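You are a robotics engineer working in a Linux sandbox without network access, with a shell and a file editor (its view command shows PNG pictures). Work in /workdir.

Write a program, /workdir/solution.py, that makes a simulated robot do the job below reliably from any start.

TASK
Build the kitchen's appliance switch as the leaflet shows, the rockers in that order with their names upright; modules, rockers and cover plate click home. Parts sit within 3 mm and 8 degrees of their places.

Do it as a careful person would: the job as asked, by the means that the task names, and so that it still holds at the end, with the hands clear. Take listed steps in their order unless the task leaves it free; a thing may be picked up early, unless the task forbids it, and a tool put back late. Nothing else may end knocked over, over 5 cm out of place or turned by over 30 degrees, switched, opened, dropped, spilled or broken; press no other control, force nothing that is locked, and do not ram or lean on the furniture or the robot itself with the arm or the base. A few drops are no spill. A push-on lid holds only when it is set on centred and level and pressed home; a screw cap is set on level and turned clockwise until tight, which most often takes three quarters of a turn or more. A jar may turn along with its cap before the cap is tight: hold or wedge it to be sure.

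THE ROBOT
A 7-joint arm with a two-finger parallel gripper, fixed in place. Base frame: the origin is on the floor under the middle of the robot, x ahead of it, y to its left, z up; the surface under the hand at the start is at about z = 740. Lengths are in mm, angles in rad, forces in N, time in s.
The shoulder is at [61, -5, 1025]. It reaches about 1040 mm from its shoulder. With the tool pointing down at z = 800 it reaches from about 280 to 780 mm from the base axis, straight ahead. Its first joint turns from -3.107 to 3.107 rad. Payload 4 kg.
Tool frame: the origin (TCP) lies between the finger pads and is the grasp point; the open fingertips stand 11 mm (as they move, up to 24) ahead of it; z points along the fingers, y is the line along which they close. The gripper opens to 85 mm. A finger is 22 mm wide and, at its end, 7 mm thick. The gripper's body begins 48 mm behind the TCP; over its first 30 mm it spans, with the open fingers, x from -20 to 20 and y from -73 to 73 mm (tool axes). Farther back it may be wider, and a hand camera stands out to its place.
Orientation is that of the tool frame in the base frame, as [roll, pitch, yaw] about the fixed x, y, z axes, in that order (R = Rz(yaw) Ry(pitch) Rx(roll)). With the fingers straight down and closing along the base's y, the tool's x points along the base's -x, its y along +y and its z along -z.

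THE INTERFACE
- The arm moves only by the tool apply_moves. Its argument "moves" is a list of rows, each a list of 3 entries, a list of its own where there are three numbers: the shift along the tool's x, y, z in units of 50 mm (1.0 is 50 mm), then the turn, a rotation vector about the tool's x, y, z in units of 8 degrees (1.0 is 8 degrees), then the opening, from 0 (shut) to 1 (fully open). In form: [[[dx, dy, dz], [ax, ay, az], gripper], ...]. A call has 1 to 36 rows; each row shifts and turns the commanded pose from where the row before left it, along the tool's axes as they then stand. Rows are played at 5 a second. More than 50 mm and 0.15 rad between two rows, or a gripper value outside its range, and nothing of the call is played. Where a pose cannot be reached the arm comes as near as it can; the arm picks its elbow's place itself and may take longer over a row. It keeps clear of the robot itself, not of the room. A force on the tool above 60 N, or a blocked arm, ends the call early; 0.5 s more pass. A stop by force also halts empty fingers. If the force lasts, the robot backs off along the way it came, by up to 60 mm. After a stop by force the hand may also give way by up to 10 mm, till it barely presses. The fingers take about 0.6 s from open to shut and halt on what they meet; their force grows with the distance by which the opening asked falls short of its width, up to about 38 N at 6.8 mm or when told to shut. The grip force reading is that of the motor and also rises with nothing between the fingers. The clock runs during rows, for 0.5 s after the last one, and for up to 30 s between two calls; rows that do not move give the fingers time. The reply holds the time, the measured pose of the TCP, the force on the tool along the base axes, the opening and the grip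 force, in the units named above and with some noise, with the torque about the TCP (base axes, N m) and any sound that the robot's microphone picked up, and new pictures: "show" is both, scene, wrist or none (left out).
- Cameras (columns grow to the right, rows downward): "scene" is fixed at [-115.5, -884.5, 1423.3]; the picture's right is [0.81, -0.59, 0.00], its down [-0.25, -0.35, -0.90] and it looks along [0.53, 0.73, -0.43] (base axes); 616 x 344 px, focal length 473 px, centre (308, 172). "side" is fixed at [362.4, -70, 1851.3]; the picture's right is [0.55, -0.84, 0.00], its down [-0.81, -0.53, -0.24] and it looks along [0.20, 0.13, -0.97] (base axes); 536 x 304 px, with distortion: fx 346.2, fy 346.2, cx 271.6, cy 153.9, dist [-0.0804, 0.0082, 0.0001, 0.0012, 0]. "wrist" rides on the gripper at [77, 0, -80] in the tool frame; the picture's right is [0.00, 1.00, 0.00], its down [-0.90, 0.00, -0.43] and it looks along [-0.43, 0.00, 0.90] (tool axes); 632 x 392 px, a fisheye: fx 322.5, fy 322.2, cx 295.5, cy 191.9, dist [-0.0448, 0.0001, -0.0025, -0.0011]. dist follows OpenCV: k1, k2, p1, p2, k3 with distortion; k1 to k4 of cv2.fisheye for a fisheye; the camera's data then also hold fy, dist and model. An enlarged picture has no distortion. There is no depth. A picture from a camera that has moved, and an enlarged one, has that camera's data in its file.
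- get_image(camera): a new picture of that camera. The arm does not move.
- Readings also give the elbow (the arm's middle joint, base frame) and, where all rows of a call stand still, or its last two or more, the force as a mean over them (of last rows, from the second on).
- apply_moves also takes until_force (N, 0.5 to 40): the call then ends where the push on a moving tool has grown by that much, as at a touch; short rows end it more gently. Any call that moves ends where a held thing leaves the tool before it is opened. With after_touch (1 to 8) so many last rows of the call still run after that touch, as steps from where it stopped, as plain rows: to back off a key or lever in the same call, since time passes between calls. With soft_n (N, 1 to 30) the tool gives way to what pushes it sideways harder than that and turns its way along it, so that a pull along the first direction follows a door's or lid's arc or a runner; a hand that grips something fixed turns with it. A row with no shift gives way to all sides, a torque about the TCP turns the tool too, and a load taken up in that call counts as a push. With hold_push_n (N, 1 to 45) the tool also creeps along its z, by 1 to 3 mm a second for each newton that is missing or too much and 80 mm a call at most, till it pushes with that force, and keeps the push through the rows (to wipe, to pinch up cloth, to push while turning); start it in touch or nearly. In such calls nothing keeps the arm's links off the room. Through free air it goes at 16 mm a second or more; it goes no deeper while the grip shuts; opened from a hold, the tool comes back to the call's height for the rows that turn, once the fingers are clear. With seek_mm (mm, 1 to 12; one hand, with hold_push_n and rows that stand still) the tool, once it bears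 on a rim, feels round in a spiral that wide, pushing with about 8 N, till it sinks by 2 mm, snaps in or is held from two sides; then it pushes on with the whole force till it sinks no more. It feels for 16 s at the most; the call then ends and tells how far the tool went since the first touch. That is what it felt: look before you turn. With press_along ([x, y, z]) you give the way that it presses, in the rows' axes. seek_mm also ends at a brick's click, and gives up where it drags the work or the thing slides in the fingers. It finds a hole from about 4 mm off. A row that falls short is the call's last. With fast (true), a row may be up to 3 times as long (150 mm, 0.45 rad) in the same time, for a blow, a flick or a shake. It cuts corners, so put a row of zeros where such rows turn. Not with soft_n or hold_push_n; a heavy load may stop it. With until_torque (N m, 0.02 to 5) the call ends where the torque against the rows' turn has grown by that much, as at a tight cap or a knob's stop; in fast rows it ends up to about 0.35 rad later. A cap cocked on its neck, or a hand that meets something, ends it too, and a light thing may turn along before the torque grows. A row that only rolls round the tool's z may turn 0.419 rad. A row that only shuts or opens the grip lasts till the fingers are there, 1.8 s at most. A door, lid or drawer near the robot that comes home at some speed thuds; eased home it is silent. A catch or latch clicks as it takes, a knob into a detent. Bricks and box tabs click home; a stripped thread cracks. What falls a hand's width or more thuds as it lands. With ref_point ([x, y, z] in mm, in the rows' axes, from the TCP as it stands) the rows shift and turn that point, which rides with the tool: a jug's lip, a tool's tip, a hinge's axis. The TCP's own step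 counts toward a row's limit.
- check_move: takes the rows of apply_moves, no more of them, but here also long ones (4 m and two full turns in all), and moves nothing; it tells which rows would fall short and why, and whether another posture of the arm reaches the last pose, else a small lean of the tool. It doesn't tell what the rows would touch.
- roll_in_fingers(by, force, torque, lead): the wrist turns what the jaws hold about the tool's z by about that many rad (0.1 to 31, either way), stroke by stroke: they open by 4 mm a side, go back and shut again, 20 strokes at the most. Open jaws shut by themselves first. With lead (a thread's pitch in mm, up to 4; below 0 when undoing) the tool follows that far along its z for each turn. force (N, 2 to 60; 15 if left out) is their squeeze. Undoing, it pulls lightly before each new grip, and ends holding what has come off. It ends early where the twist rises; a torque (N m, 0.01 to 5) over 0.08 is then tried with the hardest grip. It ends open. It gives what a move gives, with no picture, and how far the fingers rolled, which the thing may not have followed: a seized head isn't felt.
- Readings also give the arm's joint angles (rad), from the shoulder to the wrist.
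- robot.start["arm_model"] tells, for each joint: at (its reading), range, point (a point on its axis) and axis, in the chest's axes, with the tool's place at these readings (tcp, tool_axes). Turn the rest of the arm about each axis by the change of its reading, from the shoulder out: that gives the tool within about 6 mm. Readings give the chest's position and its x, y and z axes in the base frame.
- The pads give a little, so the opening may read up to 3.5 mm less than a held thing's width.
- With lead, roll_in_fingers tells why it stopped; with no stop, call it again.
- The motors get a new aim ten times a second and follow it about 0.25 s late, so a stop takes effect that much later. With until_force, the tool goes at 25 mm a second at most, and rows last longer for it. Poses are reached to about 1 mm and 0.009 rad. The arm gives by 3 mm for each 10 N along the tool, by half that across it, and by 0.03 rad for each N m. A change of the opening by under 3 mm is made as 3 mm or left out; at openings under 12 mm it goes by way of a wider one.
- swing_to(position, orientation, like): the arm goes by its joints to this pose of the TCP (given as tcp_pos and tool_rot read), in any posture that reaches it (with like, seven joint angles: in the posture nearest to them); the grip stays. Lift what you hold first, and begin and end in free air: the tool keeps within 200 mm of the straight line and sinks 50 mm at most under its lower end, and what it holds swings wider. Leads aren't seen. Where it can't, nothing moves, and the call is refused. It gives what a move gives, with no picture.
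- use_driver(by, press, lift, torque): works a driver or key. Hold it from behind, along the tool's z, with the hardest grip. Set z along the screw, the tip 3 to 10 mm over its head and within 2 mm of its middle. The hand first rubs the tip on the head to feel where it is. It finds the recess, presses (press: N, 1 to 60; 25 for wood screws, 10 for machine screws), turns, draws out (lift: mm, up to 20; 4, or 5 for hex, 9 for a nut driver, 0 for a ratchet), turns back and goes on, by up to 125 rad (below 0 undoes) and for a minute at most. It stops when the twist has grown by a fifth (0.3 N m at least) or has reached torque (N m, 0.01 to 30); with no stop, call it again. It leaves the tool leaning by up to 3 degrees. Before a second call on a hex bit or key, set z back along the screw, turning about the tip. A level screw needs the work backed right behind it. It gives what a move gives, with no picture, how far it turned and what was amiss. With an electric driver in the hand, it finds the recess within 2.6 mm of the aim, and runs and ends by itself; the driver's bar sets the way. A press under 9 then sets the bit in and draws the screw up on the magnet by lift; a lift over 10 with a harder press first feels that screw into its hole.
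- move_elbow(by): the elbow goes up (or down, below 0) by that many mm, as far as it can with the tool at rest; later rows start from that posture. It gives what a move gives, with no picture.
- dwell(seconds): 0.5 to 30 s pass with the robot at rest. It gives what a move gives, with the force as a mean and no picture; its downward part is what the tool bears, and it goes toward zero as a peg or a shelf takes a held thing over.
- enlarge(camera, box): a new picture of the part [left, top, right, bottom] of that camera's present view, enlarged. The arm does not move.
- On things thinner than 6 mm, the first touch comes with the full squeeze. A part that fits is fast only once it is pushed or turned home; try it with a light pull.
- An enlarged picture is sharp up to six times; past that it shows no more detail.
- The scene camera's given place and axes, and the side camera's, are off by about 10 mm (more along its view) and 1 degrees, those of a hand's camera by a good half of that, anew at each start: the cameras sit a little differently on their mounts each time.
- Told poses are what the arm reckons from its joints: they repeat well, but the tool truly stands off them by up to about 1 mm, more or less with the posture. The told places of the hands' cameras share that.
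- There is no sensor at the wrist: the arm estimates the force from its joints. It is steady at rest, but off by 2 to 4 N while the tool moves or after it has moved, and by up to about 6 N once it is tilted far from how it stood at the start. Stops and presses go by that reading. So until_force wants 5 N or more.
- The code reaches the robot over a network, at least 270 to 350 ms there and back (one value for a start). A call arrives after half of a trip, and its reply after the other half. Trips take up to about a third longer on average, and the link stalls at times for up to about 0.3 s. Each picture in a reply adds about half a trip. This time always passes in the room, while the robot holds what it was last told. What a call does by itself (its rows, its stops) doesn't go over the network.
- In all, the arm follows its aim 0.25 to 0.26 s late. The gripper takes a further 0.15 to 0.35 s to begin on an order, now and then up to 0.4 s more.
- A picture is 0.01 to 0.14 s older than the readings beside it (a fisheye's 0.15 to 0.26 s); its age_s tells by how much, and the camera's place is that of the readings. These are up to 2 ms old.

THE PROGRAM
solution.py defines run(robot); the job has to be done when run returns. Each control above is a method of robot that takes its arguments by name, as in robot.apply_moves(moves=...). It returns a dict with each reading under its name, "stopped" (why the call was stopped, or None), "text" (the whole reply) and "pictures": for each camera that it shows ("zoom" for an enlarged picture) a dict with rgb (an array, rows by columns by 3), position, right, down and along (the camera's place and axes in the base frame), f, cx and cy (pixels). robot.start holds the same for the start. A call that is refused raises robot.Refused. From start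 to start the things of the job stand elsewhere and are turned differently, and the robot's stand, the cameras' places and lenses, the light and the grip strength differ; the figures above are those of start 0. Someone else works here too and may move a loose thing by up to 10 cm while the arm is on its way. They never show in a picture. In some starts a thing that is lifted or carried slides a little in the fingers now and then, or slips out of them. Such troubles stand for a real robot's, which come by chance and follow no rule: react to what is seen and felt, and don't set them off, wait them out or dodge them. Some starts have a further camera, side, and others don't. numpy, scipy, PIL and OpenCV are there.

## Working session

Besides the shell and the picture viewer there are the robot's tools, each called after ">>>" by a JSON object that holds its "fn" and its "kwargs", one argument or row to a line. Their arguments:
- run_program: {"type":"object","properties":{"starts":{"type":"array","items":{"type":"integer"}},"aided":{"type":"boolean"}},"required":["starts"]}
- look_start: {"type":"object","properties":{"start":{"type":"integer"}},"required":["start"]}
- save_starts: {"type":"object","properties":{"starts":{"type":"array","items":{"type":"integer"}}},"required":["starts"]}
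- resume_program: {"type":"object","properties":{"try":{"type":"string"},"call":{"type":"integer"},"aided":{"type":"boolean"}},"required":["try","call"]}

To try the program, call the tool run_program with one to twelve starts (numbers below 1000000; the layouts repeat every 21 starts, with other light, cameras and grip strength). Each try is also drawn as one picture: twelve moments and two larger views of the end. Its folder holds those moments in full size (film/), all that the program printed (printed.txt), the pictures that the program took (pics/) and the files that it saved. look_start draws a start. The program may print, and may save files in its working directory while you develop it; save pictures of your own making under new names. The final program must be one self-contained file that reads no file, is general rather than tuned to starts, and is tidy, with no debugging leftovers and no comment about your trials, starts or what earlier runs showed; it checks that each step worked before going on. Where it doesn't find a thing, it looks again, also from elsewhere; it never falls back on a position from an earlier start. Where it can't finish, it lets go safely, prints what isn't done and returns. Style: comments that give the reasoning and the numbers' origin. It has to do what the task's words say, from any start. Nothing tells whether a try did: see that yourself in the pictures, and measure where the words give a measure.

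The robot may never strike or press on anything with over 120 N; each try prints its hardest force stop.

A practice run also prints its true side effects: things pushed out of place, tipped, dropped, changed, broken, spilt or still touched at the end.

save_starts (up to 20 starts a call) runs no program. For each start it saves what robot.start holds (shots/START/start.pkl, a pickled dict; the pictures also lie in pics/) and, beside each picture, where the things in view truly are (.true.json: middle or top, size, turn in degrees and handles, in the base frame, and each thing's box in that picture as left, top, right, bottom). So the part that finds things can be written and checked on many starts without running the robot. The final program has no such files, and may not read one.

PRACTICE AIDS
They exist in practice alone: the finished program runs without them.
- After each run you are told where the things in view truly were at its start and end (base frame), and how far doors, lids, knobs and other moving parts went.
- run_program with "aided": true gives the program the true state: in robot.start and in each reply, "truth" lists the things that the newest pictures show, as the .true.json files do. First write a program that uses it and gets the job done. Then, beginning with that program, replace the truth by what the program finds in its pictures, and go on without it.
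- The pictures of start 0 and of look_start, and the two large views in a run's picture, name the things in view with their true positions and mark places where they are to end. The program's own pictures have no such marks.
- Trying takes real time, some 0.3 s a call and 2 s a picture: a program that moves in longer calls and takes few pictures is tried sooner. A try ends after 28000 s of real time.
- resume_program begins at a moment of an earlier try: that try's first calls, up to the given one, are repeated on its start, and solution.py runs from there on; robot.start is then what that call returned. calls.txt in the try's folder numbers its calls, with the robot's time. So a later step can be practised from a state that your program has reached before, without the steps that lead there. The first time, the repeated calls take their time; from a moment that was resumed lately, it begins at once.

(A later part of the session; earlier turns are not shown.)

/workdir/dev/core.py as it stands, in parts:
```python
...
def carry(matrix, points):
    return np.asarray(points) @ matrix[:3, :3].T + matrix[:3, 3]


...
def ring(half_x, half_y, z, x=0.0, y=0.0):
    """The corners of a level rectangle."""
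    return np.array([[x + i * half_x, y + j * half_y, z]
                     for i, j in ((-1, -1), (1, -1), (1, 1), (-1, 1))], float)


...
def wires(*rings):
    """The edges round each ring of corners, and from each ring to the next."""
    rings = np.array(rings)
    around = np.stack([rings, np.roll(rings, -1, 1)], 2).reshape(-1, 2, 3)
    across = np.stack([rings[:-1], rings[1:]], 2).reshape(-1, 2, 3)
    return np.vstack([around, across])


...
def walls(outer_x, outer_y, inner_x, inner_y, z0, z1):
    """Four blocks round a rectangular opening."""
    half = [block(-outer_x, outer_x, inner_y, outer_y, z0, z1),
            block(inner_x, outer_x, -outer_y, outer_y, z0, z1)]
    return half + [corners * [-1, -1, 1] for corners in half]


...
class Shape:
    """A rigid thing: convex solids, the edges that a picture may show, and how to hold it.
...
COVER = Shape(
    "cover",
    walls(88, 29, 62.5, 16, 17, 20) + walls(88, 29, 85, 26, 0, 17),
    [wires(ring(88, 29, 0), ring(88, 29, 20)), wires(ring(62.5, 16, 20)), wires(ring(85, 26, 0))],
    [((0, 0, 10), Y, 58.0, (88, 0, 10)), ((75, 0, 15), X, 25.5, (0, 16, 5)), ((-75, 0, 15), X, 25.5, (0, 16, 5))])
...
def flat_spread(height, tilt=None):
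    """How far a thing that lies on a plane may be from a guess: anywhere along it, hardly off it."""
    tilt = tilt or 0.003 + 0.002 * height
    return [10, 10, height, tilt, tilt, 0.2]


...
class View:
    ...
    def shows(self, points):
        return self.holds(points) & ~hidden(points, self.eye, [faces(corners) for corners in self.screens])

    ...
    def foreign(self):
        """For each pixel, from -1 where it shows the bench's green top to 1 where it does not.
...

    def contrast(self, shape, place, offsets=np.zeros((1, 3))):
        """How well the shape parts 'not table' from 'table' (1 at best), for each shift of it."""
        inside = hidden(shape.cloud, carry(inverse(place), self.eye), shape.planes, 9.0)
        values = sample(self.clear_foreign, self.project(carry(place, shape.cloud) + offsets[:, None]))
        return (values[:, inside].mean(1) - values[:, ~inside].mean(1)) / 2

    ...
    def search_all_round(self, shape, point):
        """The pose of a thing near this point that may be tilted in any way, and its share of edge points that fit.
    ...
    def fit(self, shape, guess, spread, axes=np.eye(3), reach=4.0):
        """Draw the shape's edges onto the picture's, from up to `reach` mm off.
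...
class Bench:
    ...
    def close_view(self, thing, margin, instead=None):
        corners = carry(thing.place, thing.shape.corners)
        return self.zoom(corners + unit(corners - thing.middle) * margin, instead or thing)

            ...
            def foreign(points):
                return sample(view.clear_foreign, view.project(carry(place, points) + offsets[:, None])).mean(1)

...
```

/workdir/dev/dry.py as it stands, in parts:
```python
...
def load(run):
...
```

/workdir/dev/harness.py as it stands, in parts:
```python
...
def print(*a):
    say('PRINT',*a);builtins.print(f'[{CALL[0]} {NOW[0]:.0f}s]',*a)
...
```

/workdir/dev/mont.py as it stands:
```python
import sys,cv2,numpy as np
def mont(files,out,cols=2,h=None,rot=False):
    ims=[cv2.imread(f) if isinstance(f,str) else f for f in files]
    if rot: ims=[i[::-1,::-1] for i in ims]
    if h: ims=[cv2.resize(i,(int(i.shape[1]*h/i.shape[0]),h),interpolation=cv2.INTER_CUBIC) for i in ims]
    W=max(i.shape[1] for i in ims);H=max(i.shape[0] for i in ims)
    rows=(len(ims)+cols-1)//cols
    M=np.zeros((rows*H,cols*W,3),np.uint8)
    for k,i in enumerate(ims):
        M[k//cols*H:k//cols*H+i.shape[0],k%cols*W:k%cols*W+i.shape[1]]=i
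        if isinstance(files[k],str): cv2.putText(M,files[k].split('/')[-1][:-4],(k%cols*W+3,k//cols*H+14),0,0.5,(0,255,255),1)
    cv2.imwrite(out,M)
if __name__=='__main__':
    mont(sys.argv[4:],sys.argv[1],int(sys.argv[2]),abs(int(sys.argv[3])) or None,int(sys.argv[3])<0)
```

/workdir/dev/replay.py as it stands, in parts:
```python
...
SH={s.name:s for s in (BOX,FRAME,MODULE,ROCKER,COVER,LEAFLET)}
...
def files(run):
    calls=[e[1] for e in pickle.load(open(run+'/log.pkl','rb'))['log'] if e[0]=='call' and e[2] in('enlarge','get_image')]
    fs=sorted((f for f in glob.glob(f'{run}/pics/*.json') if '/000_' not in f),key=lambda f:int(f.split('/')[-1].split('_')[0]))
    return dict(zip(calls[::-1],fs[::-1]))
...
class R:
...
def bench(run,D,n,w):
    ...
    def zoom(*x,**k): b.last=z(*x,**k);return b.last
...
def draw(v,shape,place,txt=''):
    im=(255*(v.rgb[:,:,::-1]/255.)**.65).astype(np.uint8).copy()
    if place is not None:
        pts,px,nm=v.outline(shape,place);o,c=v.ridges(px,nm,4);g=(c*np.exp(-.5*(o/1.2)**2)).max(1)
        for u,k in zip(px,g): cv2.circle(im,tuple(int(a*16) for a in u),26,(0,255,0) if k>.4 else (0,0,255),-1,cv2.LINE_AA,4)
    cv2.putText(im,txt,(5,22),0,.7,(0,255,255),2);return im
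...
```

>>> {"fn": "run_program", "kwargs": {
  "starts": [16,17,19,5]
}}

```text
start 16: the program ran to its end; ended at 907 s after 497 calls; force stops 0; side effects: none; picture: runs/029_start16/film.png
truly, at the start (base frame, mm): grid frame middle [719.0, -185.0, 744.0], turned -85.0 degrees; switch module middle [553.0, -497.0, 752.0], turned -110.0 degrees; switch module middle [491.0, -380.0, 752.0], turned 0.0 degrees; switch module middle [479.0, -94.0, 752.0], turned 180.0 degrees; switch module middle [724.0, -340.0, 752.0], turned -8.0 degrees; switch module middle [551.0, -215.0, 752.0], turned 94.0 degrees; red hob rocker middle [502.0, 113.0, 746.0], turned 76.0 degrees; orange oven rocker middle [466.0, -21.0, 746.0], turned -53.0 degrees; blue fridge rocker middle [608.0, 168.0, 746.0], turned -3.0 degrees; green washer rocker middle [516.0, 363.0, 746.0], turned 71.0 degrees; yellow hood rocker middle [572.0, 118.0, 746.0], turned 98.0 degrees; steel cover plate middle [733.0, 103.0, 750.0], turned -22.0 degrees; appliance switch leaflet middle [322.0, -18.0, 873.0], turned 89.0 degrees
truly, at the end (base frame, mm): grid frame middle [601.0, -30.0, 796.0], turned -90.0 degrees; switch module middle [601.0, -5.0, 794.0], turned -90.0 degrees; switch module middle [600.0, 20.0, 794.0], turned -90.0 degrees; switch module middle [601.0, -55.0, 794.0], turned 90.0 degrees; switch module middle [601.0, -30.0, 794.0], turned 90.0 degrees; switch module middle [601.0, -80.0, 794.0], turned 90.0 degrees; red hob rocker middle [432.0, 57.0, 752.0], turned -145.0 degrees; orange oven rocker middle [521.0, -240.0, 746.0], turned -60.0 degrees; blue fridge rocker middle [608.0, 168.0, 746.0], turned -3.0 degrees; green washer rocker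 middle [516.0, 363.0, 746.0], turned 71.0 degrees; yellow hood rocker middle [572.0, 118.0, 746.0], turned 98.0 degrees; steel cover plate middle [733.0, 103.0, 750.0], turned -22.0 degrees; appliance switch leaflet middle [322.0, -18.0, 873.0], turned 89.0 degrees
[141 263s] Trying again: the module is no longer where it was.
[286 518s] Trying again: the module slipped out.
[300 541s] Trying again: the arm did not get there (stopped in row 1: the held thing left the tool; the commanded pose is now the measured one).
[322 595s] Trying again: the arm did not get there (out of reach).
[449 813s] Trying again: test drop of red rocker.
[470 848s] Trying again: no red rocker can be reached.
[477 856s] Trying again: no red rocker can be reached.
[483 872s] Trying again: no red rocker can be reached.
[490 884s] Trying again: no red rocker can be reached.
[497 900s] Trying again: no red rocker can be reached.
[497 900s] stopped
calls 497 t 900.4 cpu 186

start 17: the program ran to its end; ended at 1869 s after 1011 calls; force stops 0; side effects: none; picture: runs/029_start17/film.png
truly, at the start (base frame, mm): grid frame middle [686.0, -276.0, 744.0], turned 106.0 degrees; switch module middle [801.0, -75.0, 752.0], turned 120.0 degrees; switch module middle [561.0, -328.0, 752.0], turned -137.0 degrees; switch module middle [384.0, -201.0, 752.0], turned -124.0 degrees; switch module middle [415.0, -320.0, 752.0], turned 112.0 degrees; switch module middle [532.0, -133.0, 752.0], turned -72.0 degrees; red hob rocker middle [736.0, 95.0, 746.0], turned -156.0 degrees; orange oven rocker middle [638.0, 479.0, 746.0], turned 55.0 degrees; blue fridge rocker middle [562.0, 242.0, 746.0], turned 16.0 degrees; green washer rocker middle [464.0, 341.0, 746.0], turned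 134.0 degrees; yellow hood rocker middle [477.0, 134.0, 746.0], turned -49.0 degrees; steel cover plate middle [805.0, 231.0, 750.0], turned 75.0 degrees
truly, at the end (base frame, mm): grid frame middle [600.0, 70.0, 796.0], turned 90.0 degrees; switch module middle [600.0, 45.0, 794.0], turned 90.0 degrees; switch module middle [600.0, 95.0, 794.0], turned -90.0 degrees; switch module middle [600.0, 70.0, 794.0], turned -90.0 degrees; switch module middle [600.0, 120.0, 794.0], turned -90.0 degrees; switch module middle [601.0, 20.0, 794.0], turned -90.0 degrees; red hob rocker middle [601.0, 20.0, 815.0], turned 90.0 degrees; orange oven rocker middle [600.0, 45.0, 815.0], turned 90.0 degrees; blue fridge rocker middle [600.0, 70.0, 815.0], turned 90.0 degrees; green washer rocker middle [600.0, 95.0, 815.0], turned 90.0 degrees; yellow hood rocker middle [600.0, 120.0, 815.0], turned 90.0 degrees; steel cover plate middle [600.0, 70.0, 802.0], turned -90.0 degrees; appliance switch leaflet middle [304.0, 73.0, 873.0], turned 90.0 degrees
[331 602s] Trying again: test drop of red rocker.
[352 641s] Trying again: no red rocker can be reached.
[393 740s] Trying again: no red rocker can be found.
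[404 762s] Trying again: no red rocker can be found.
[545 1009s] Trying again: test drop of orange rocker.
[568 1059s] Trying again: the orange rocker is no longer where it was.
[645 1208s] Trying again: test drop of blue rocker.
[669 1249s] Trying again: the blue rocker is no longer where it was.
[692 1289s] Trying again: the blue rocker is no longer where it was.
[764 1424s] Trying again: test drop of green rocker.
[869 1609s] Trying again: test drop of yellow rocker.
[953 1756s] Trying again: test drop of cover.
[1011 1868s] The switch is built.
calls 1011 t 1868.1 cpu 244

start 19: the program ran to its end; ended at 1489 s after 803 calls; force stops 0; side effects: none; picture: runs/029_start19/film.png
truly, at the start (base frame, mm): grid frame middle [496.0, 348.0, 744.0], turned -87.0 degrees; switch module middle [476.0, 511.0, 752.0], turned -170.0 degrees; switch module middle [531.0, 199.0, 752.0], turned 55.0 degrees; switch module middle [605.0, 318.0, 752.0], turned 64.0 degrees; switch module middle [725.0, 137.0, 752.0], turned -135.0 degrees; switch module middle [708.0, 216.0, 752.0], turned 45.0 degrees; red hob rocker middle [678.0, -48.0, 746.0], turned 171.0 degrees; orange oven rocker middle [560.0, -204.0, 746.0], turned -93.0 degrees; blue fridge rocker middle [476.0, -111.0, 746.0], turned -137.0 degrees; green washer rocker middle [653.0, -273.0, 746.0], turned -43.0 degrees; yellow hood rocker middle [709.0, 6.0, 746.0], turned -138.0 degrees; steel cover plate middle [459.0, 69.0, 750.0], turned -50.0 degrees
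truly, at the end (base frame, mm): grid frame middle [601.0, 80.0, 796.0], turned -90.0 degrees; switch module middle [601.0, 30.0, 794.0], turned 90.0 degrees; switch module middle [601.0, 55.0, 794.0], turned 90.0 degrees; switch module middle [601.0, 130.0, 794.0], turned 90.0 degrees; switch module middle [601.0, 80.0, 794.0], turned -90.0 degrees; switch module middle [601.0, 105.0, 794.0], turned 90.0 degrees; red hob rocker middle [601.0, 130.0, 815.0], turned -90.0 degrees; orange oven rocker middle [601.0, 105.0, 815.0], turned -90.0 degrees; blue fridge rocker middle [601.0, 80.0, 815.0], turned -90.0 degrees; green washer rocker middle [601.0, 55.0, 815.0], turned -90.0 degrees; yellow hood rocker middle [601.0, 30.0, 815.0], turned -90.0 degrees; steel cover plate middle [600.0, 80.0, 802.0], turned 90.0 degrees; appliance switch leaflet middle [896.0, 70.0, 873.0], turned -90.0 degrees
[351 646s] Trying again: test drop of red rocker.
[440 812s] Trying again: test drop of orange rocker.
[480 885s] Trying again: test drop of blue rocker.
[558 1027s] Trying again: test drop of green rocker.
[597 1095s] Trying again: the green rocker is no longer where it was.
[671 1232s] Trying again: test drop of yellow rocker.
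[743 1359s] Trying again: test drop of cover.
[803 1488s] The switch is built.
calls 803 t 1488.1 cpu 193

start 5: the program ran to its end; ended at 1580 s after 772 calls; force stops 0; side effects: none; picture: runs/029_start5/film.png
truly, at the start (base frame, mm): grid frame middle [502.0, 234.0, 744.0], turned -137.0 degrees; switch module middle [516.0, 359.0, 752.0], turned 90.0 degrees; switch module middle [451.0, 78.0, 752.0], turned -121.0 degrees; switch module middle [822.0, 353.0, 752.0], turned -26.0 degrees; switch module middle [735.0, 127.0, 752.0], turned 45.0 degrees; switch module middle [684.0, 384.0, 752.0], turned -88.0 degrees; red hob rocker middle [679.0, -83.0, 746.0], turned -149.0 degrees; orange oven rocker middle [688.0, -160.0, 746.0], turned -87.0 degrees; blue fridge rocker middle [712.0, -286.0, 746.0], turned 152.0 degrees; green washer rocker middle [705.0, 44.0, 746.0], turned 148.0 degrees; yellow hood rocker middle [592.0, -158.0, 746.0], turned -180.0 degrees; steel cover plate middle [413.0, -106.0, 750.0], turned 99.0 degrees
truly, at the end (base frame, mm): grid frame middle [600.0, 29.0, 796.0], turned -90.0 degrees; switch module middle [600.0, 29.0, 794.0], turned 90.0 degrees; switch module middle [600.0, 79.0, 794.0], turned 90.0 degrees; switch module middle [600.0, -21.0, 794.0], turned -90.0 degrees; switch module middle [600.0, 54.0, 794.0], turned 90.0 degrees; switch module middle [600.0, 4.0, 794.0], turned -90.0 degrees; red hob rocker middle [600.0, 79.0, 815.0], turned -90.0 degrees; orange oven rocker middle [600.0, 54.0, 815.0], turned -90.0 degrees; blue fridge rocker middle [600.0, 29.0, 815.0], turned -90.0 degrees; green washer rocker middle [600.0, 4.0, 815.0], turned -90.0 degrees; yellow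 hood rocker middle [600.0, -21.0, 815.0], turned -90.0 degrees; steel cover plate middle [701.0, 31.0, 756.0], turned 76.0 degrees; appliance switch leaflet middle [889.0, -34.0, 873.0], turned -90.0 degrees
[317 598s] Trying again: test drop of red rocker.
[406 765s] Trying again: test drop of orange rocker.
[462 866s] Trying again: test drop of blue rocker.
[570 1058s] Trying again: test drop of green rocker.
[609 1127s] Trying again: test drop of yellow rocker.
[681 1258s] Trying again: test drop of cover.
[718 1403s] Trying again: the cover is no longer where it was.
[749 1526s] Trying again: the cover is no longer where it was.
[761 1554s] Trying again: the fingers did not close on the cover.
[766 1563s] Trying again: the cover is no longer where it was.
[772 1578s] Trying again: the cover is no longer where it was.
[772 1578s] stopped
calls 772 t 1578.4 cpu 319
```

```bash
cd /workdir; awk '/DROP cover/{f=1} f' runs/029_start5/dev.txt | grep -v "apply_moves . \|scan" | cut -c1-165 | sed -n 1,70p; awk '/DROP red/{f=1} f' runs/029_start16/dev.txt | grep -v "apply_moves\|scan" | cut -c1-165 | sed -n 1,24p
```

```text
[681 1257.8] DROP cover [4.8, 19.3, 45.5]
[681 1257.8] PRINT Trying again: test drop of cover.
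[681 1257.8] > recover []
[684 1258.8] tilted cover [705.0, 38.0, 755.0] None 0.82 6.74
[684 1258.8] recognise ['frame', 'cover'] [705.0, 38.0] -> None None None 10.64
[685 1258.8] recognise ['module', 'rocker'] [701.0, -47.0, 750.0] -> None None 0.65 2.9
[686 1277.3]     apply_moves 11  tcp [549.3, 27.2, 1047.1] F [0.4, -3.2, -0.1] gap 84.7 0.0   q [0.14, 0.16, 0.1, 1.78, -0.03, 0.77, 0.03]
[688 1277.3] tilted cover [703.0, 32.0, 755.0] None 0.78 7.35
[688 1277.3] recognise ['frame', 'cover'] [703.0, 32.0] -> None None None 11.81
[689 1277.3] recognise ['module', 'rocker'] [736.0, 99.0, 750.0] -> None None 0.3 3.07
[691 1277.3] tilted cover [685.0, 32.0, 780.0] None 0.78 6.12
[691 1277.3] fallen 0
[691 1277.3] > survey []
[694 1308.0]     apply_moves 12  tcp [502.4, 441.1, 1126.1] F [0.3, -2.4, -1.0] gap 0.0 21.3   q [0.72, 0.44, -0.1, 1.13, 0.06, 1.13, -0.04]
[696 1308.0] tilted cover [702.0, 18.0, 755.0] None 0.84 6.81
[696 1308.0] recognise ['frame', 'cover'] [702.0, 18.0] -> None None None 10.75
[697 1308.0] recognise ['module', 'rocker'] [736.0, 85.0, 750.0] -> None None 0.43 2.81
[698 1329.1]     apply_moves 23  tcp [499.7, -441.5, 1124.8] F [0.6, -1.8, 2.3] gap 0.0 21.5   q [-0.56, 0.45, 0.4, 1.14, -0.23, 1.16, 0.15]
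[700 1329.1] tilted cover [709.0, 48.0, 755.0] None 0.78 6.96
[700 1329.1] recognise ['frame', 'cover'] [709.0, 48.0] -> None None None 10.99
[701 1329.1] recognise ['module', 'rocker'] [735.0, 99.0, 750.0] -> None None 0.57 2.81
[702 1349.5]     apply_moves 18  tcp [569.3, 237.1, 1128.2] F [2.1, -1.8, -1.4] gap 0.0 21.0   q [0.42, 0.46, -0.02, 1.02, 0.0, 1.45, -0.0]
[704 1349.5] tilted cover [702.0, 23.0, 755.0] None 0.83 6.77
[704 1349.5] recognise ['frame', 'cover'] [702.0, 23.0] -> None None None 10.64
[705 1349.5] recognise ['module', 'rocker'] [682.0, -45.0, 750.0] -> None None 0.41 2.77
[710 1370.0] tilted cover [707.0, 38.0, 755.0] None 0.86 6.59
[710 1370.0] recognise ['frame', 'cover'] [707.0, 38.0] -> None None None 10.44
[711 1370.0] recognise ['module', 'rocker'] [733.0, 101.0, 750.0] -> None None 0.37 2.94
[714 1387.1] tilted cover [706.0, 41.0, 755.0] None 0.76 6.52
[714 1387.1] recognise ['frame', 'cover'] [706.0, 41.0] -> cover [703.3, 34.1, 758.5, -179.5, -0.1, 75.7] None 10.31
[714 1387.1] relocation cover ('cost', np.float64(0.08), 'w', 58.0, 'lean', 0) 0.56
[714 1387.1] > take ['cover']
[715 1402.9]     apply_moves 14  tcp [702.6, 34.2, 820.8] F [-0.2, -0.8, 1.8] gap 71.9 0.1   q [0.02, 1.01, -0.08, 0.96, 0.07, 1.19, 1.23]
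[717 1402.9] recognise ['module', 'rocker'] [679.0, -73.0] -> None None 0.18 2.84
[718 1402.9] track cover False moved [0.0, 0.0, 0.0] [0.0, 0.0, 0.0] 0.53 1.07
[718 1402.9] PRINT Trying again: the cover is no longer where it was.
[718 1402.9] > recover []
[721 1410.3] recognise ['frame', 'cover'] [699.0, 22.0] -> None None 0.57 3.77
[722 1410.3] recognise ['module', 'rocker'] [737.0, 98.0, 750.0] -> None None 0.46 2.63
[723 1421.7]     apply_moves 11  tcp [548.8, 26.8, 1047.5] F [1.5, -1.5, -0.9] gap 85.3 0.1   q [0.19, 0.15, 0.17, 1.79, -0.04, 0.77, 0.04]
[725 1421.7] tilted cover [703.0, 32.0, 755.0] None 0.73 6.75
[725 1421.7] recognise ['frame', 'cover'] [703.0, 32.0] -> None None None 10.46
[726 1421.7] recognise ['module', 'rocker'] [735.0, 100.0, 750.0] -> None None 0.32 2.72
[728 1421.7] tilted cover [687.0, 31.0, 780.0] None 0.71 5.43
[728 1421.7] fallen 0
[728 1421.7] > survey []
[731 1450.8]     apply_moves 12  tcp [501.7, 440.1, 1126.0] F [1.9, -2.1, -0.1] gap 0.0 33.8   q [0.76, 0.44, -0.05, 1.13, 0.03, 1.14, -0.02]
[733 1450.8] tilted cover [702.0, 18.0, 755.0] None 0.8 6.58
[733 1450.8] recognise ['frame', 'cover'] [702.0, 18.0] -> None None None 10.45
[734 1450.8] recognise ['module', 'rocker'] [736.0, 87.0, 750.0] -> None None 0.4 2.65
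[735 1472.1]     apply_moves 23  tcp [499.8, -440.6, 1125.9] F [1.4, -1.5, 1.1] gap 0.0 33.9   q [-0.54, 0.45, 0.44, 1.14, -0.25, 1.16, 0.16]
[737 1472.1] tilted cover [709.0, 48.0, 755.0] None 0.79 6.12
[737 1472.1] recognise ['frame', 'cover'] [709.0, 48.0] -> None None None 9.64
[738 1472.1] recognise ['module', 'rocker'] [736.0, 99.0, 750.0] -> None None 0.47 2.57
[739 1490.7]     apply_moves 18  tcp [568.5, 237.2, 1128.8] F [-0.3, -1.8, 1.5] gap 0.0 33.8   q [0.46, 0.45, 0.05, 1.03, -0.02, 1.46, 0.02]
[741 1490.7] tilted cover [702.0, 23.0, 755.0] None 0.81 6.19
[741 1490.7] recognise ['frame', 'cover'] [702.0, 23.0] -> None None None 9.67
[742 1490.7] recognise ['module', 'rocker'] [695.0, -46.0, 750.0] -> None None 0.31 2.64
[743 1508.3]     apply_moves 12  tcp [567.5, -237.3, 1128.9] F [1.1, -2.3, 0.5] gap 0.0 33.8   q [-0.25, 0.46, 0.35, 1.04, -0.18, 1.46, 0.11]
[745 1508.3] tilted cover [706.0, 42.0, 755.0] None 0.81 6.34
[745 1508.3] recognise ['frame', 'cover'] [706.0, 42.0] -> cover [703.3, 34.0, 758.8, -179.5, -0.2, 75.8] None 9.94
[745 1508.3] relocation cover ('cost', np.float64(0.08), 'w', 58.0, 'lean', 1) 0.55
[745 1508.3] > take ['cover']
[746 1524.2]     apply_moves 12  tcp [702.3, 33.1, 822.6] F [2.1, -1.4, -0.1] gap 72.5 0.0   q [0.26, 1.03, 0.53, 0.97, -0.48, 1.25, -1.61]
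[747 1526.2]     move_elbow 0 {'by': 200} tcp [702.6, 33.3, 823.0] F [0.8, -2.5, 0.6] gap 72.5 0.0   q 
[749 1526.2] track cover False moved [0.0, 0.0, 0.0] [0.0, 0.0, 0.0] 0.54 0.98
[749 1526.2] PRINT Trying again: the cover is no longer where it was.
[749 1526.2] > recover []
[752 1530.0] recognise ['frame', 'cover'] [703.0, 38.0] -> cover [701.7, 32.3, 762.4, -179.7, 0.3, 75.6] 0.61 3.55
[752 1530.0] relocation cover ('cost', np.float64(0.26), 'w', 58.0, 'lean', 10) 0.82
[449  813.0] DROP red rocker [-14.3, 36.6, 22.0]
[449  813.0] PRINT Trying again: test drop of red rocker.
[449  813.0] > recover []
[455  817.9] tilted rocker [435.0, 48.0, 780.0] [436.1, 58.3, 758.2, 179.7, 49.2, 34.7] 0.78 4.44
[455  817.9] fallen 1
[455  817.9] relocation red rocker None 1.83
[455  817.9] relocation orange rocker ('cost', np.float64(0.14), 'w', 30.0, 'lean', 0) 0.39
[455  817.9] > take ['orange rocker']
[458  828.9] track orange rocker True moved [-0.05, 1.15, -0.18] [-0.0, -0.1, 0.2] 0.99 0.42
[462  837.5] > park []
[463  837.5] track orange rocker True moved [-0.73, 0.62, -0.97] [0.1, 0.0, -0.0] 0.91 0.38
[465  841.6] track orange rocker True moved [0.08, 0.14, 0.22] [0.3, -0.1, -0.0] 0.92 0.37
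[470  848.2] track orange rocker True moved [0.94, 1.12, 0.59] [0.0, 0.0, 0.5] 0.99 0.41
[470  848.2] relocation red rocker None 1.97
[470  848.2] PRINT Trying again: no red rocker can be reached.
[470  848.2] > recover []
[476  855.8] tilted rocker [390.0, -61.0, 780.0] None 0.67 4.45
[477  855.8] tilted rocker [438.0, 52.0, 780.0] [435.9, 58.6, 757.8, 179.9, 49.2, 34.8] 0.77 4.62
[477  855.8] fallen 1
[477  855.8] relocation red rocker None 2.01
[477  855.8] PRINT Trying again: no red rocker can be reached.
[477  855.8] > recover []
[483  871.9] tilted rocker [438.0, 52.0, 780.0] [435.8, 58.5, 757.7, -179.8, -49.0, -145.3] 0.77 5.12
[483  871.9] fallen 1
```

```bash
cd /workdir; python dev/mont.py dev/a.png 2 500 runs/029_start5/film/$(ls runs/029_start5/film | tail -1) runs/029_start16/film/$(ls runs/029_start16/film | tail -1); ls runs/029_start5/film
```

```text
00_0s.png
01_59s.png
02_100s.png
03_165s.png
04_236s.png
05_377s.png
06_523s.png
07_754s.png
08_883s.png
09_1086s.png
10_1278s.png
11_1580s.png
```

```bash
cd /workdir; python - <<'E'
import sys;sys.path.insert(0,'dev')
from replay import *
F=files('runs/029_start5');G=files('runs/029_start16')
print([n for n in G if n>448][::-1][:12])
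mont([F[n][:-5]+'.png' for n in (684,688,714,718)]+[G[n][:-5]+'.png' for n in (453,454,455,477)],'dev/a.png',4,400)
E
```

```text
[451, 453, 454, 455, 457, 458, 463, 465, 470, 472, 474, 475]
```

View /workdir/dev/a.png

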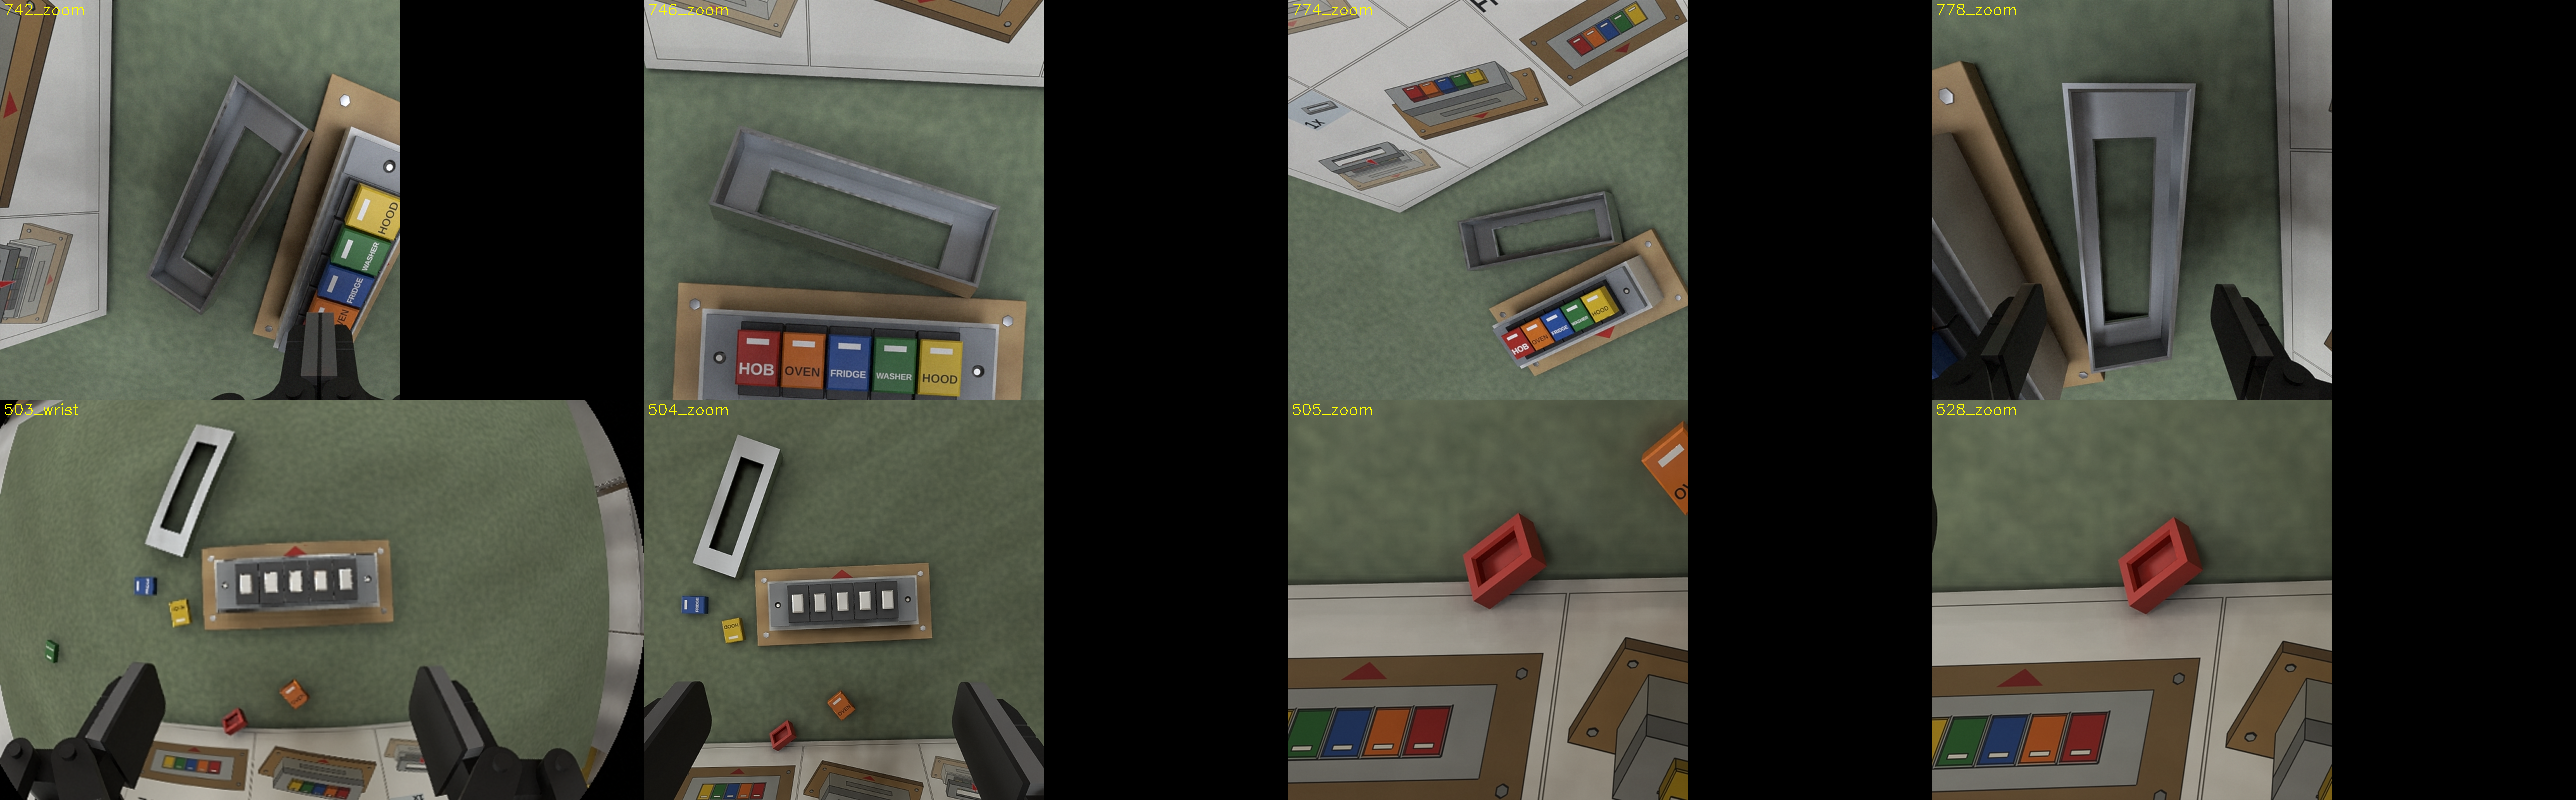

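```bash
cd /workdir; cat > dev/t_tilt.py <<'E'
import sys;sys.path.insert(0,'dev')
from replay import *
run='runs/'+sys.argv[1];D=pickle.load(open(run+'/log.pkl','rb'));ims=[]
for n in map(int,sys.argv[3:]):
    e=[e for e in D['log'] if e[0]=='recognise' and e[1]==n][0]
    b=bench(run,D,n,e[2]);sh=SH[sys.argv[2]];p=np.r_[e[4][:2],b.level+10]
    v=b.zoom(p+ring(sh.radius,sh.radius,0)*1.1);place,share=v.search_all_round(sh,p+5*Z)
    pts=carry(place,sh.points)
    print(n,place[:3,3].round(),place[2,:3].round(2),'share',round(share,2),'contrast',v.contrast(sh,place).round(2),'shows',v.shows(pts).mean().round(2),'low',(pts[:,2].min()-b.level).round(1))
    ims+=[draw(v,sh,place),np.repeat((v.foreign[...,None]*127+128).astype(np.uint8),3,2)]
mont(ims,'dev/a.png',4,400)
E
OMP_NUM_THREADS=1 python dev/t_tilt.py 029_start5 cover 684 688 696 714
```

```text
684 [733.  19. 746.] [-0.3  -0.91 -0.29] share 0.78 contrast [0.85] shows 1.0 low -52.0
688 [726.   1. 687.] [-0.82 -0.49  0.29] share 0.78 contrast [0.82] shows 1.0 low -138.6
696 [731.   8. 749.] [ 0.45 -0.7  -0.55] share 0.78 contrast [0.82] shows 1.0 low -60.4
714 [708.  43. 741.] [-0.08  0.22 -0.97] share 0.76 contrast [0.79] shows 1.0 low -31.1
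```

View /workdir/dev/a.png

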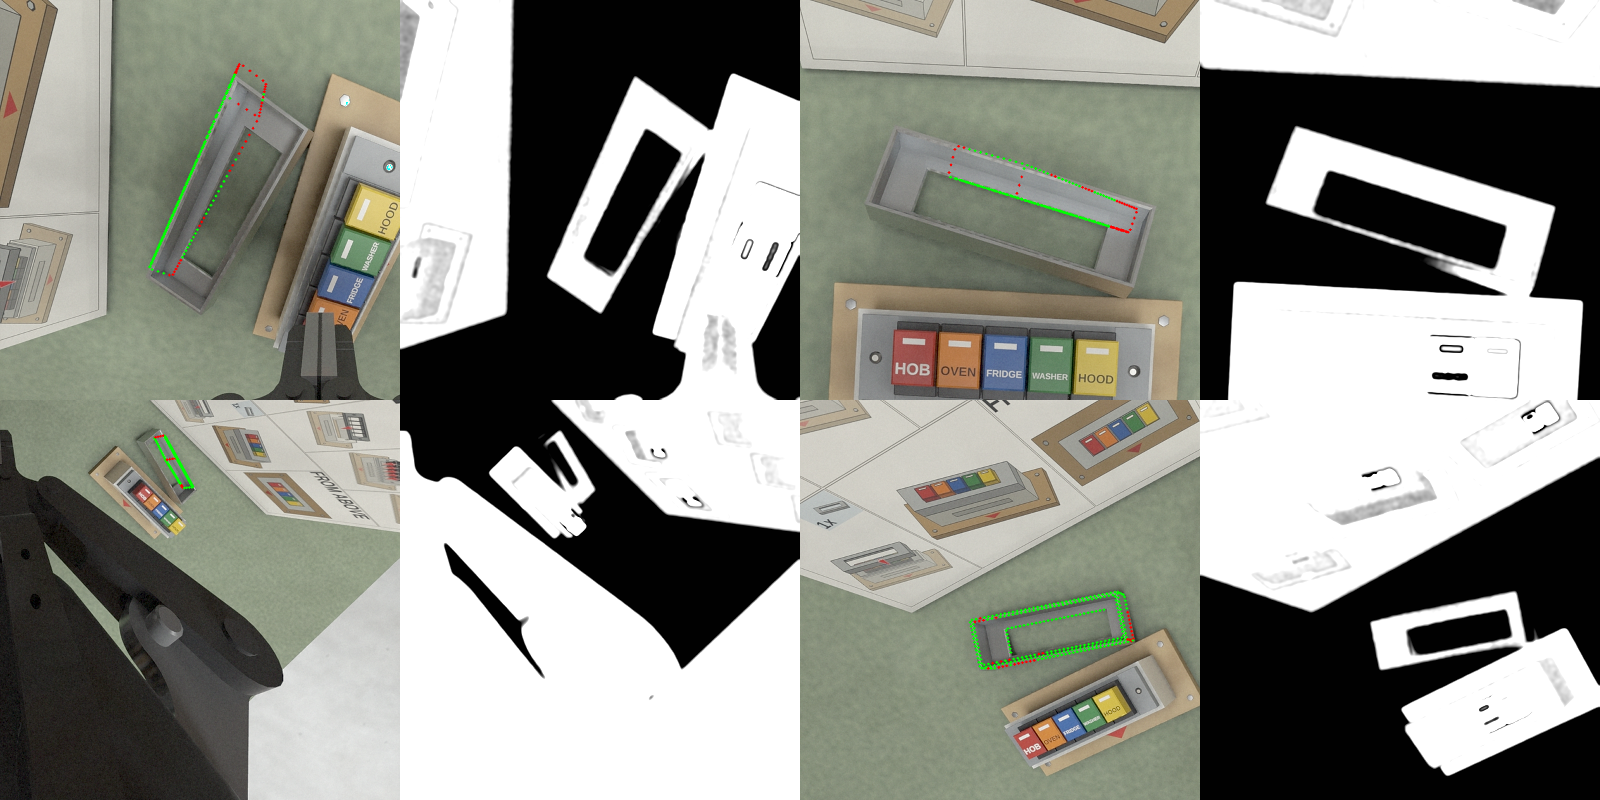

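```bash
cd /workdir; cat > dev/t_back.py <<'E'
import sys;sys.path.insert(0,'dev')
from replay import *
def cases(name,pats,up=-1):
  for run in sorted(sum([glob.glob('runs/'+g) for g in pats],[])):
    D=pickle.load(open(run+'/log.pkl','rb'))
    for e in D['log']:
        if e[0]=='track' and e[3]==name and e[6] is not None and e[6][2,2]*up>.9 and e[2]['held'] is None and e[1] in files(run):
            b=bench(run,D,e[1],e[2]);t=b.things[e[2]['index'][0]];t.place=e[6]
            yield run,e[1],b.close_view(t,10),e[6]
if __name__=='__main__':
    ims=[];raw=[]
    for run,n,v,p in cases('cover',['028*','029*','027*']):
        p,s,c=v.fit(COVER,p,flat_spread(1),reach=2);print(run,n,round(s,2),c)
        ims.append(draw(v,COVER,p));raw.append(draw(v,COVER,None))
    mont([raw[0],ims[0],raw[1],ims[1]],'dev/a.png',2,800)
E
OMP_NUM_THREADS=1 python dev/t_back.py
```

```text
runs/027_start4 126 0.58 249
runs/027_start4 196 0.69 245
runs/027_start8 167 0.68 245
runs/028_start11 183 0.73 247
runs/028_start16 202 0.72 243
runs/028_start4 125 0.58 249
runs/028_start4 184 0.69 245
runs/029_start17 959 0.65 243
runs/029_start17 971 0.67 243
runs/029_start17 975 0.73 263
runs/029_start19 750 0.69 243
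runs/029_start19 762 0.7 243
runs/029_start19 766 0.77 263
runs/029_start5 757 0.58 263
```

View /workdir/dev/a.png

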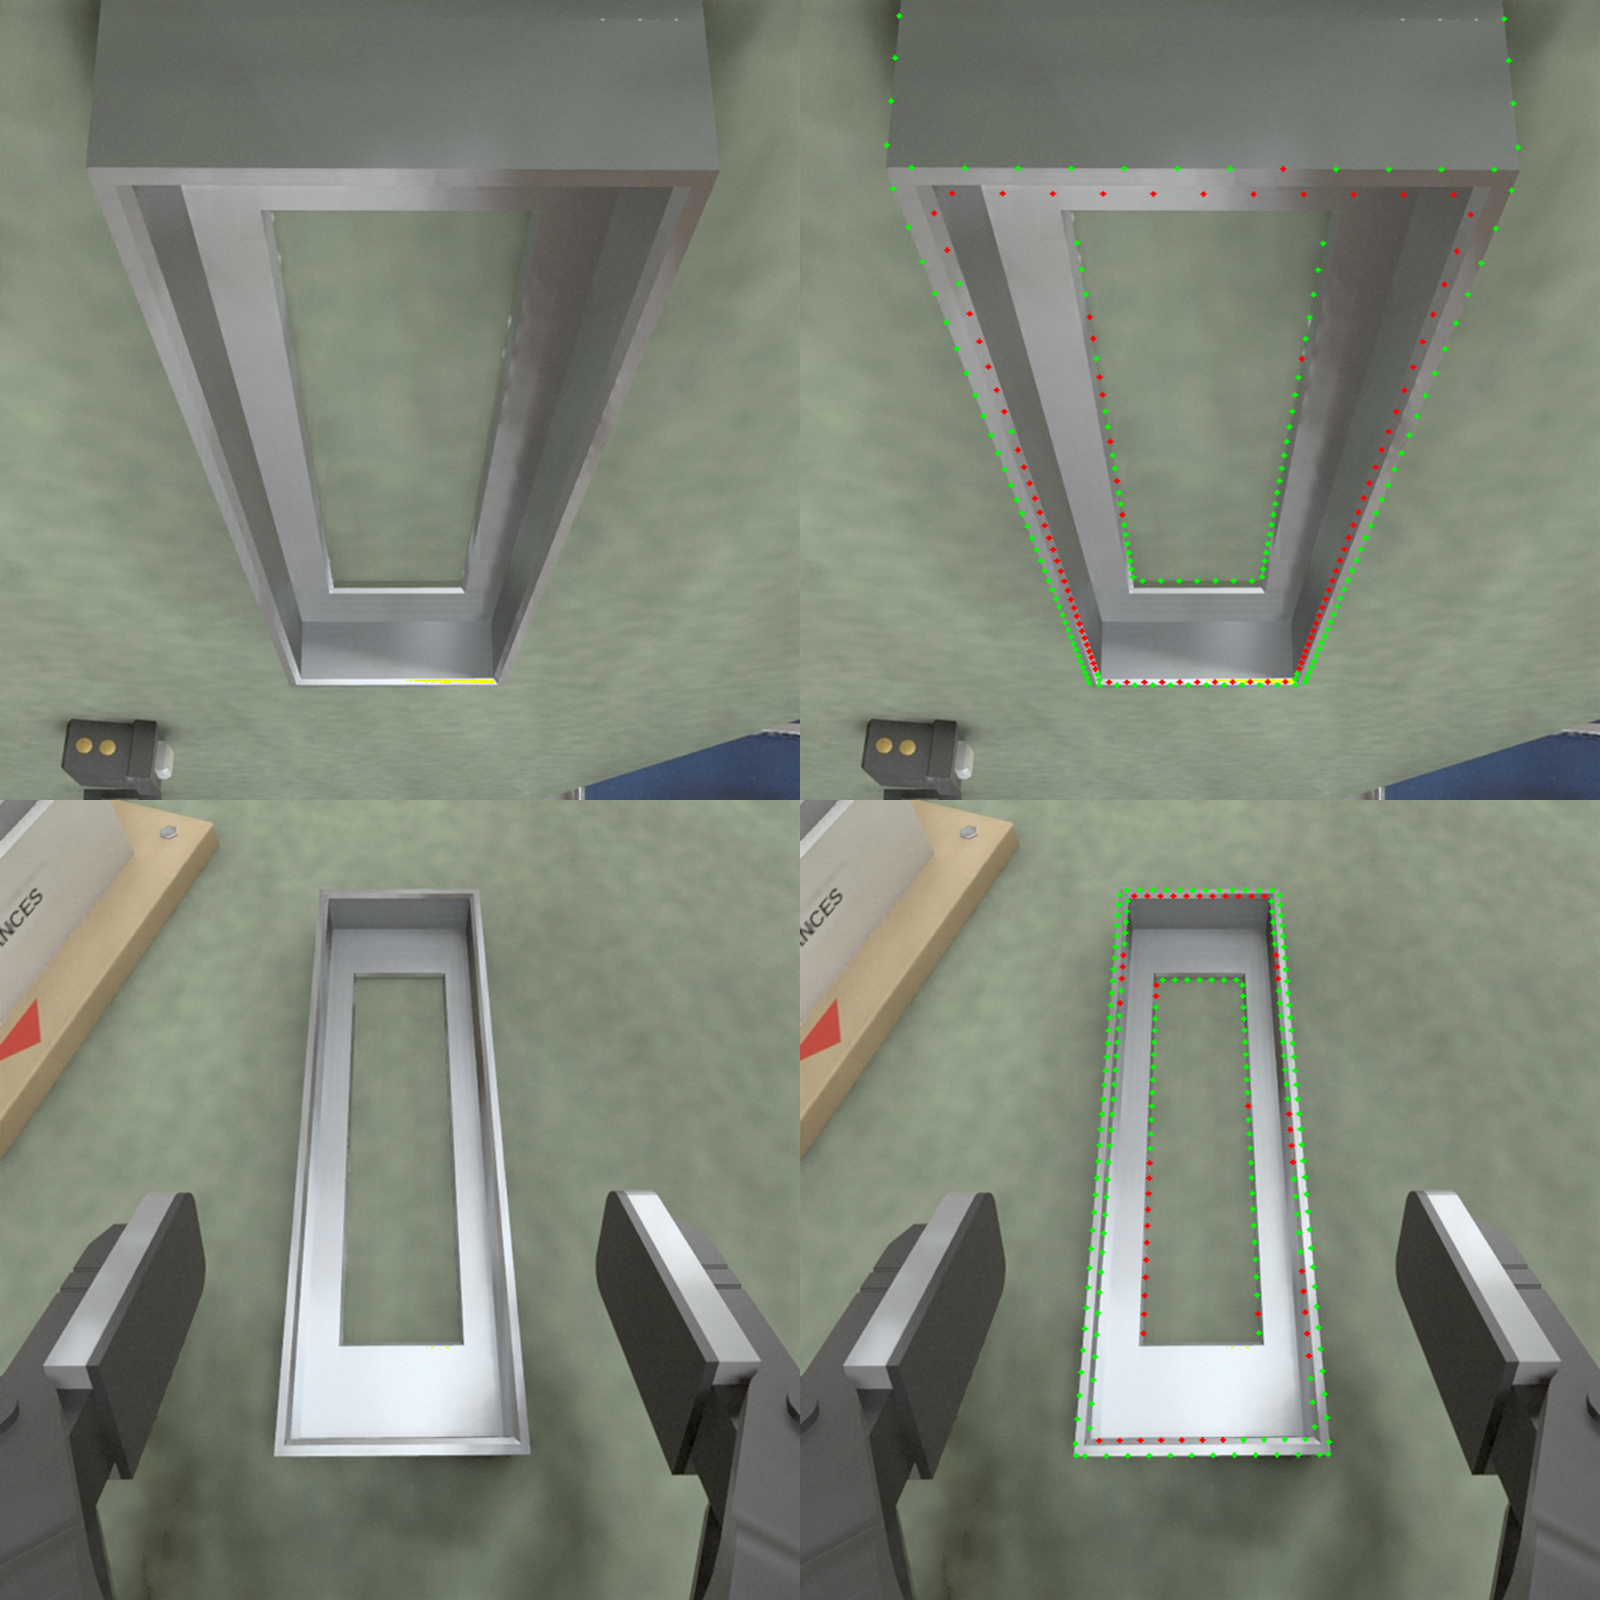

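```bash
cd /workdir; cat > dev/t_back2.py <<'E'
import sys;sys.path.insert(0,'dev')
from t_back import *
BASE=Shape('c',COVER.solids,[wires(ring(88,29,0),ring(88,29,20)),wires(ring(62.5,16,20))])
C=[(v,)+v.fit(BASE,p,flat_spread(1),reach=2)[:2] for run,n,v,p in cases('cover',['028*','029*','027*']) if not(run.endswith('029_start5'))]
print([round(c[2],2) for c in C])
SOL=walls(88,29,63.5,17,18,20)+walls(88,29,86,27,0,18)
def sc(hx,hy,z):
    s=Shape('r',SOL,[wires(ring(hx,hy,z))]);return np.mean([v.fit(s,p,[1e-3]*3+[1e-5]*3,reach=.1)[1] for v,p,_ in C])
for name,(hx,hy),ds,zs in(('rim',(85,26),(-.5,0,.5,1,1.5),(0,.5,1,1.5,2,2.5,3)),('floor',(85,26),(-.5,0,.5,1),(16,16.5,17,17.5,18)),('win',(62.5,16),(0,.5,1),(17,17.5,18,19,20))):
    print(name,zs)
    for d in ds: print(' ',d,[round(float(sc(hx+d,hy+d,z)),2) for z in zs])
E
OMP_NUM_THREADS=1 python dev/t_back2.py
```

```text
[0.83, 0.8, 0.85, 0.87, 0.83, 0.83, 0.79, 0.73, 0.71, 0.83, 0.77, 0.76, 0.78]
rim (0, 0.5, 1, 1.5, 2, 2.5, 3)
  -0.5 [0.72, 0.76, 0.71, 0.6, 0.5, 0.44, 0.39]
  0 [0.42, 0.51, 0.61, 0.66, 0.67, 0.63, 0.59]
  0.5 [0.52, 0.47, 0.44, 0.43, 0.43, 0.46, 0.5]
  1 [0.78, 0.75, 0.72, 0.69, 0.64, 0.59, 0.53]
  1.5 [0.35, 0.0, 0.0, 0.0, 0.0, 0.0, 0.0]
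floor (16, 16.5, 17, 17.5, 18)
  -0.5 [0.74, 0.75, 0.71, 0.63, 0.55]
  0 [0.49, 0.56, 0.64, 0.67, 0.67]
  0.5 [0.29, 0.32, 0.38, 0.43, 0.46]
  1 [0.29, 0.29, 0.3, 0.33, 0.33]
win (17, 17.5, 18, 19, 20)
  0 [0.49, 0.5, 0.52, 0.5, 0.57]
  0.5 [0.63, 0.61, 0.61, 0.57, 0.61]
  1 [0.73, 0.75, 0.73, 0.69, 0.61]
```

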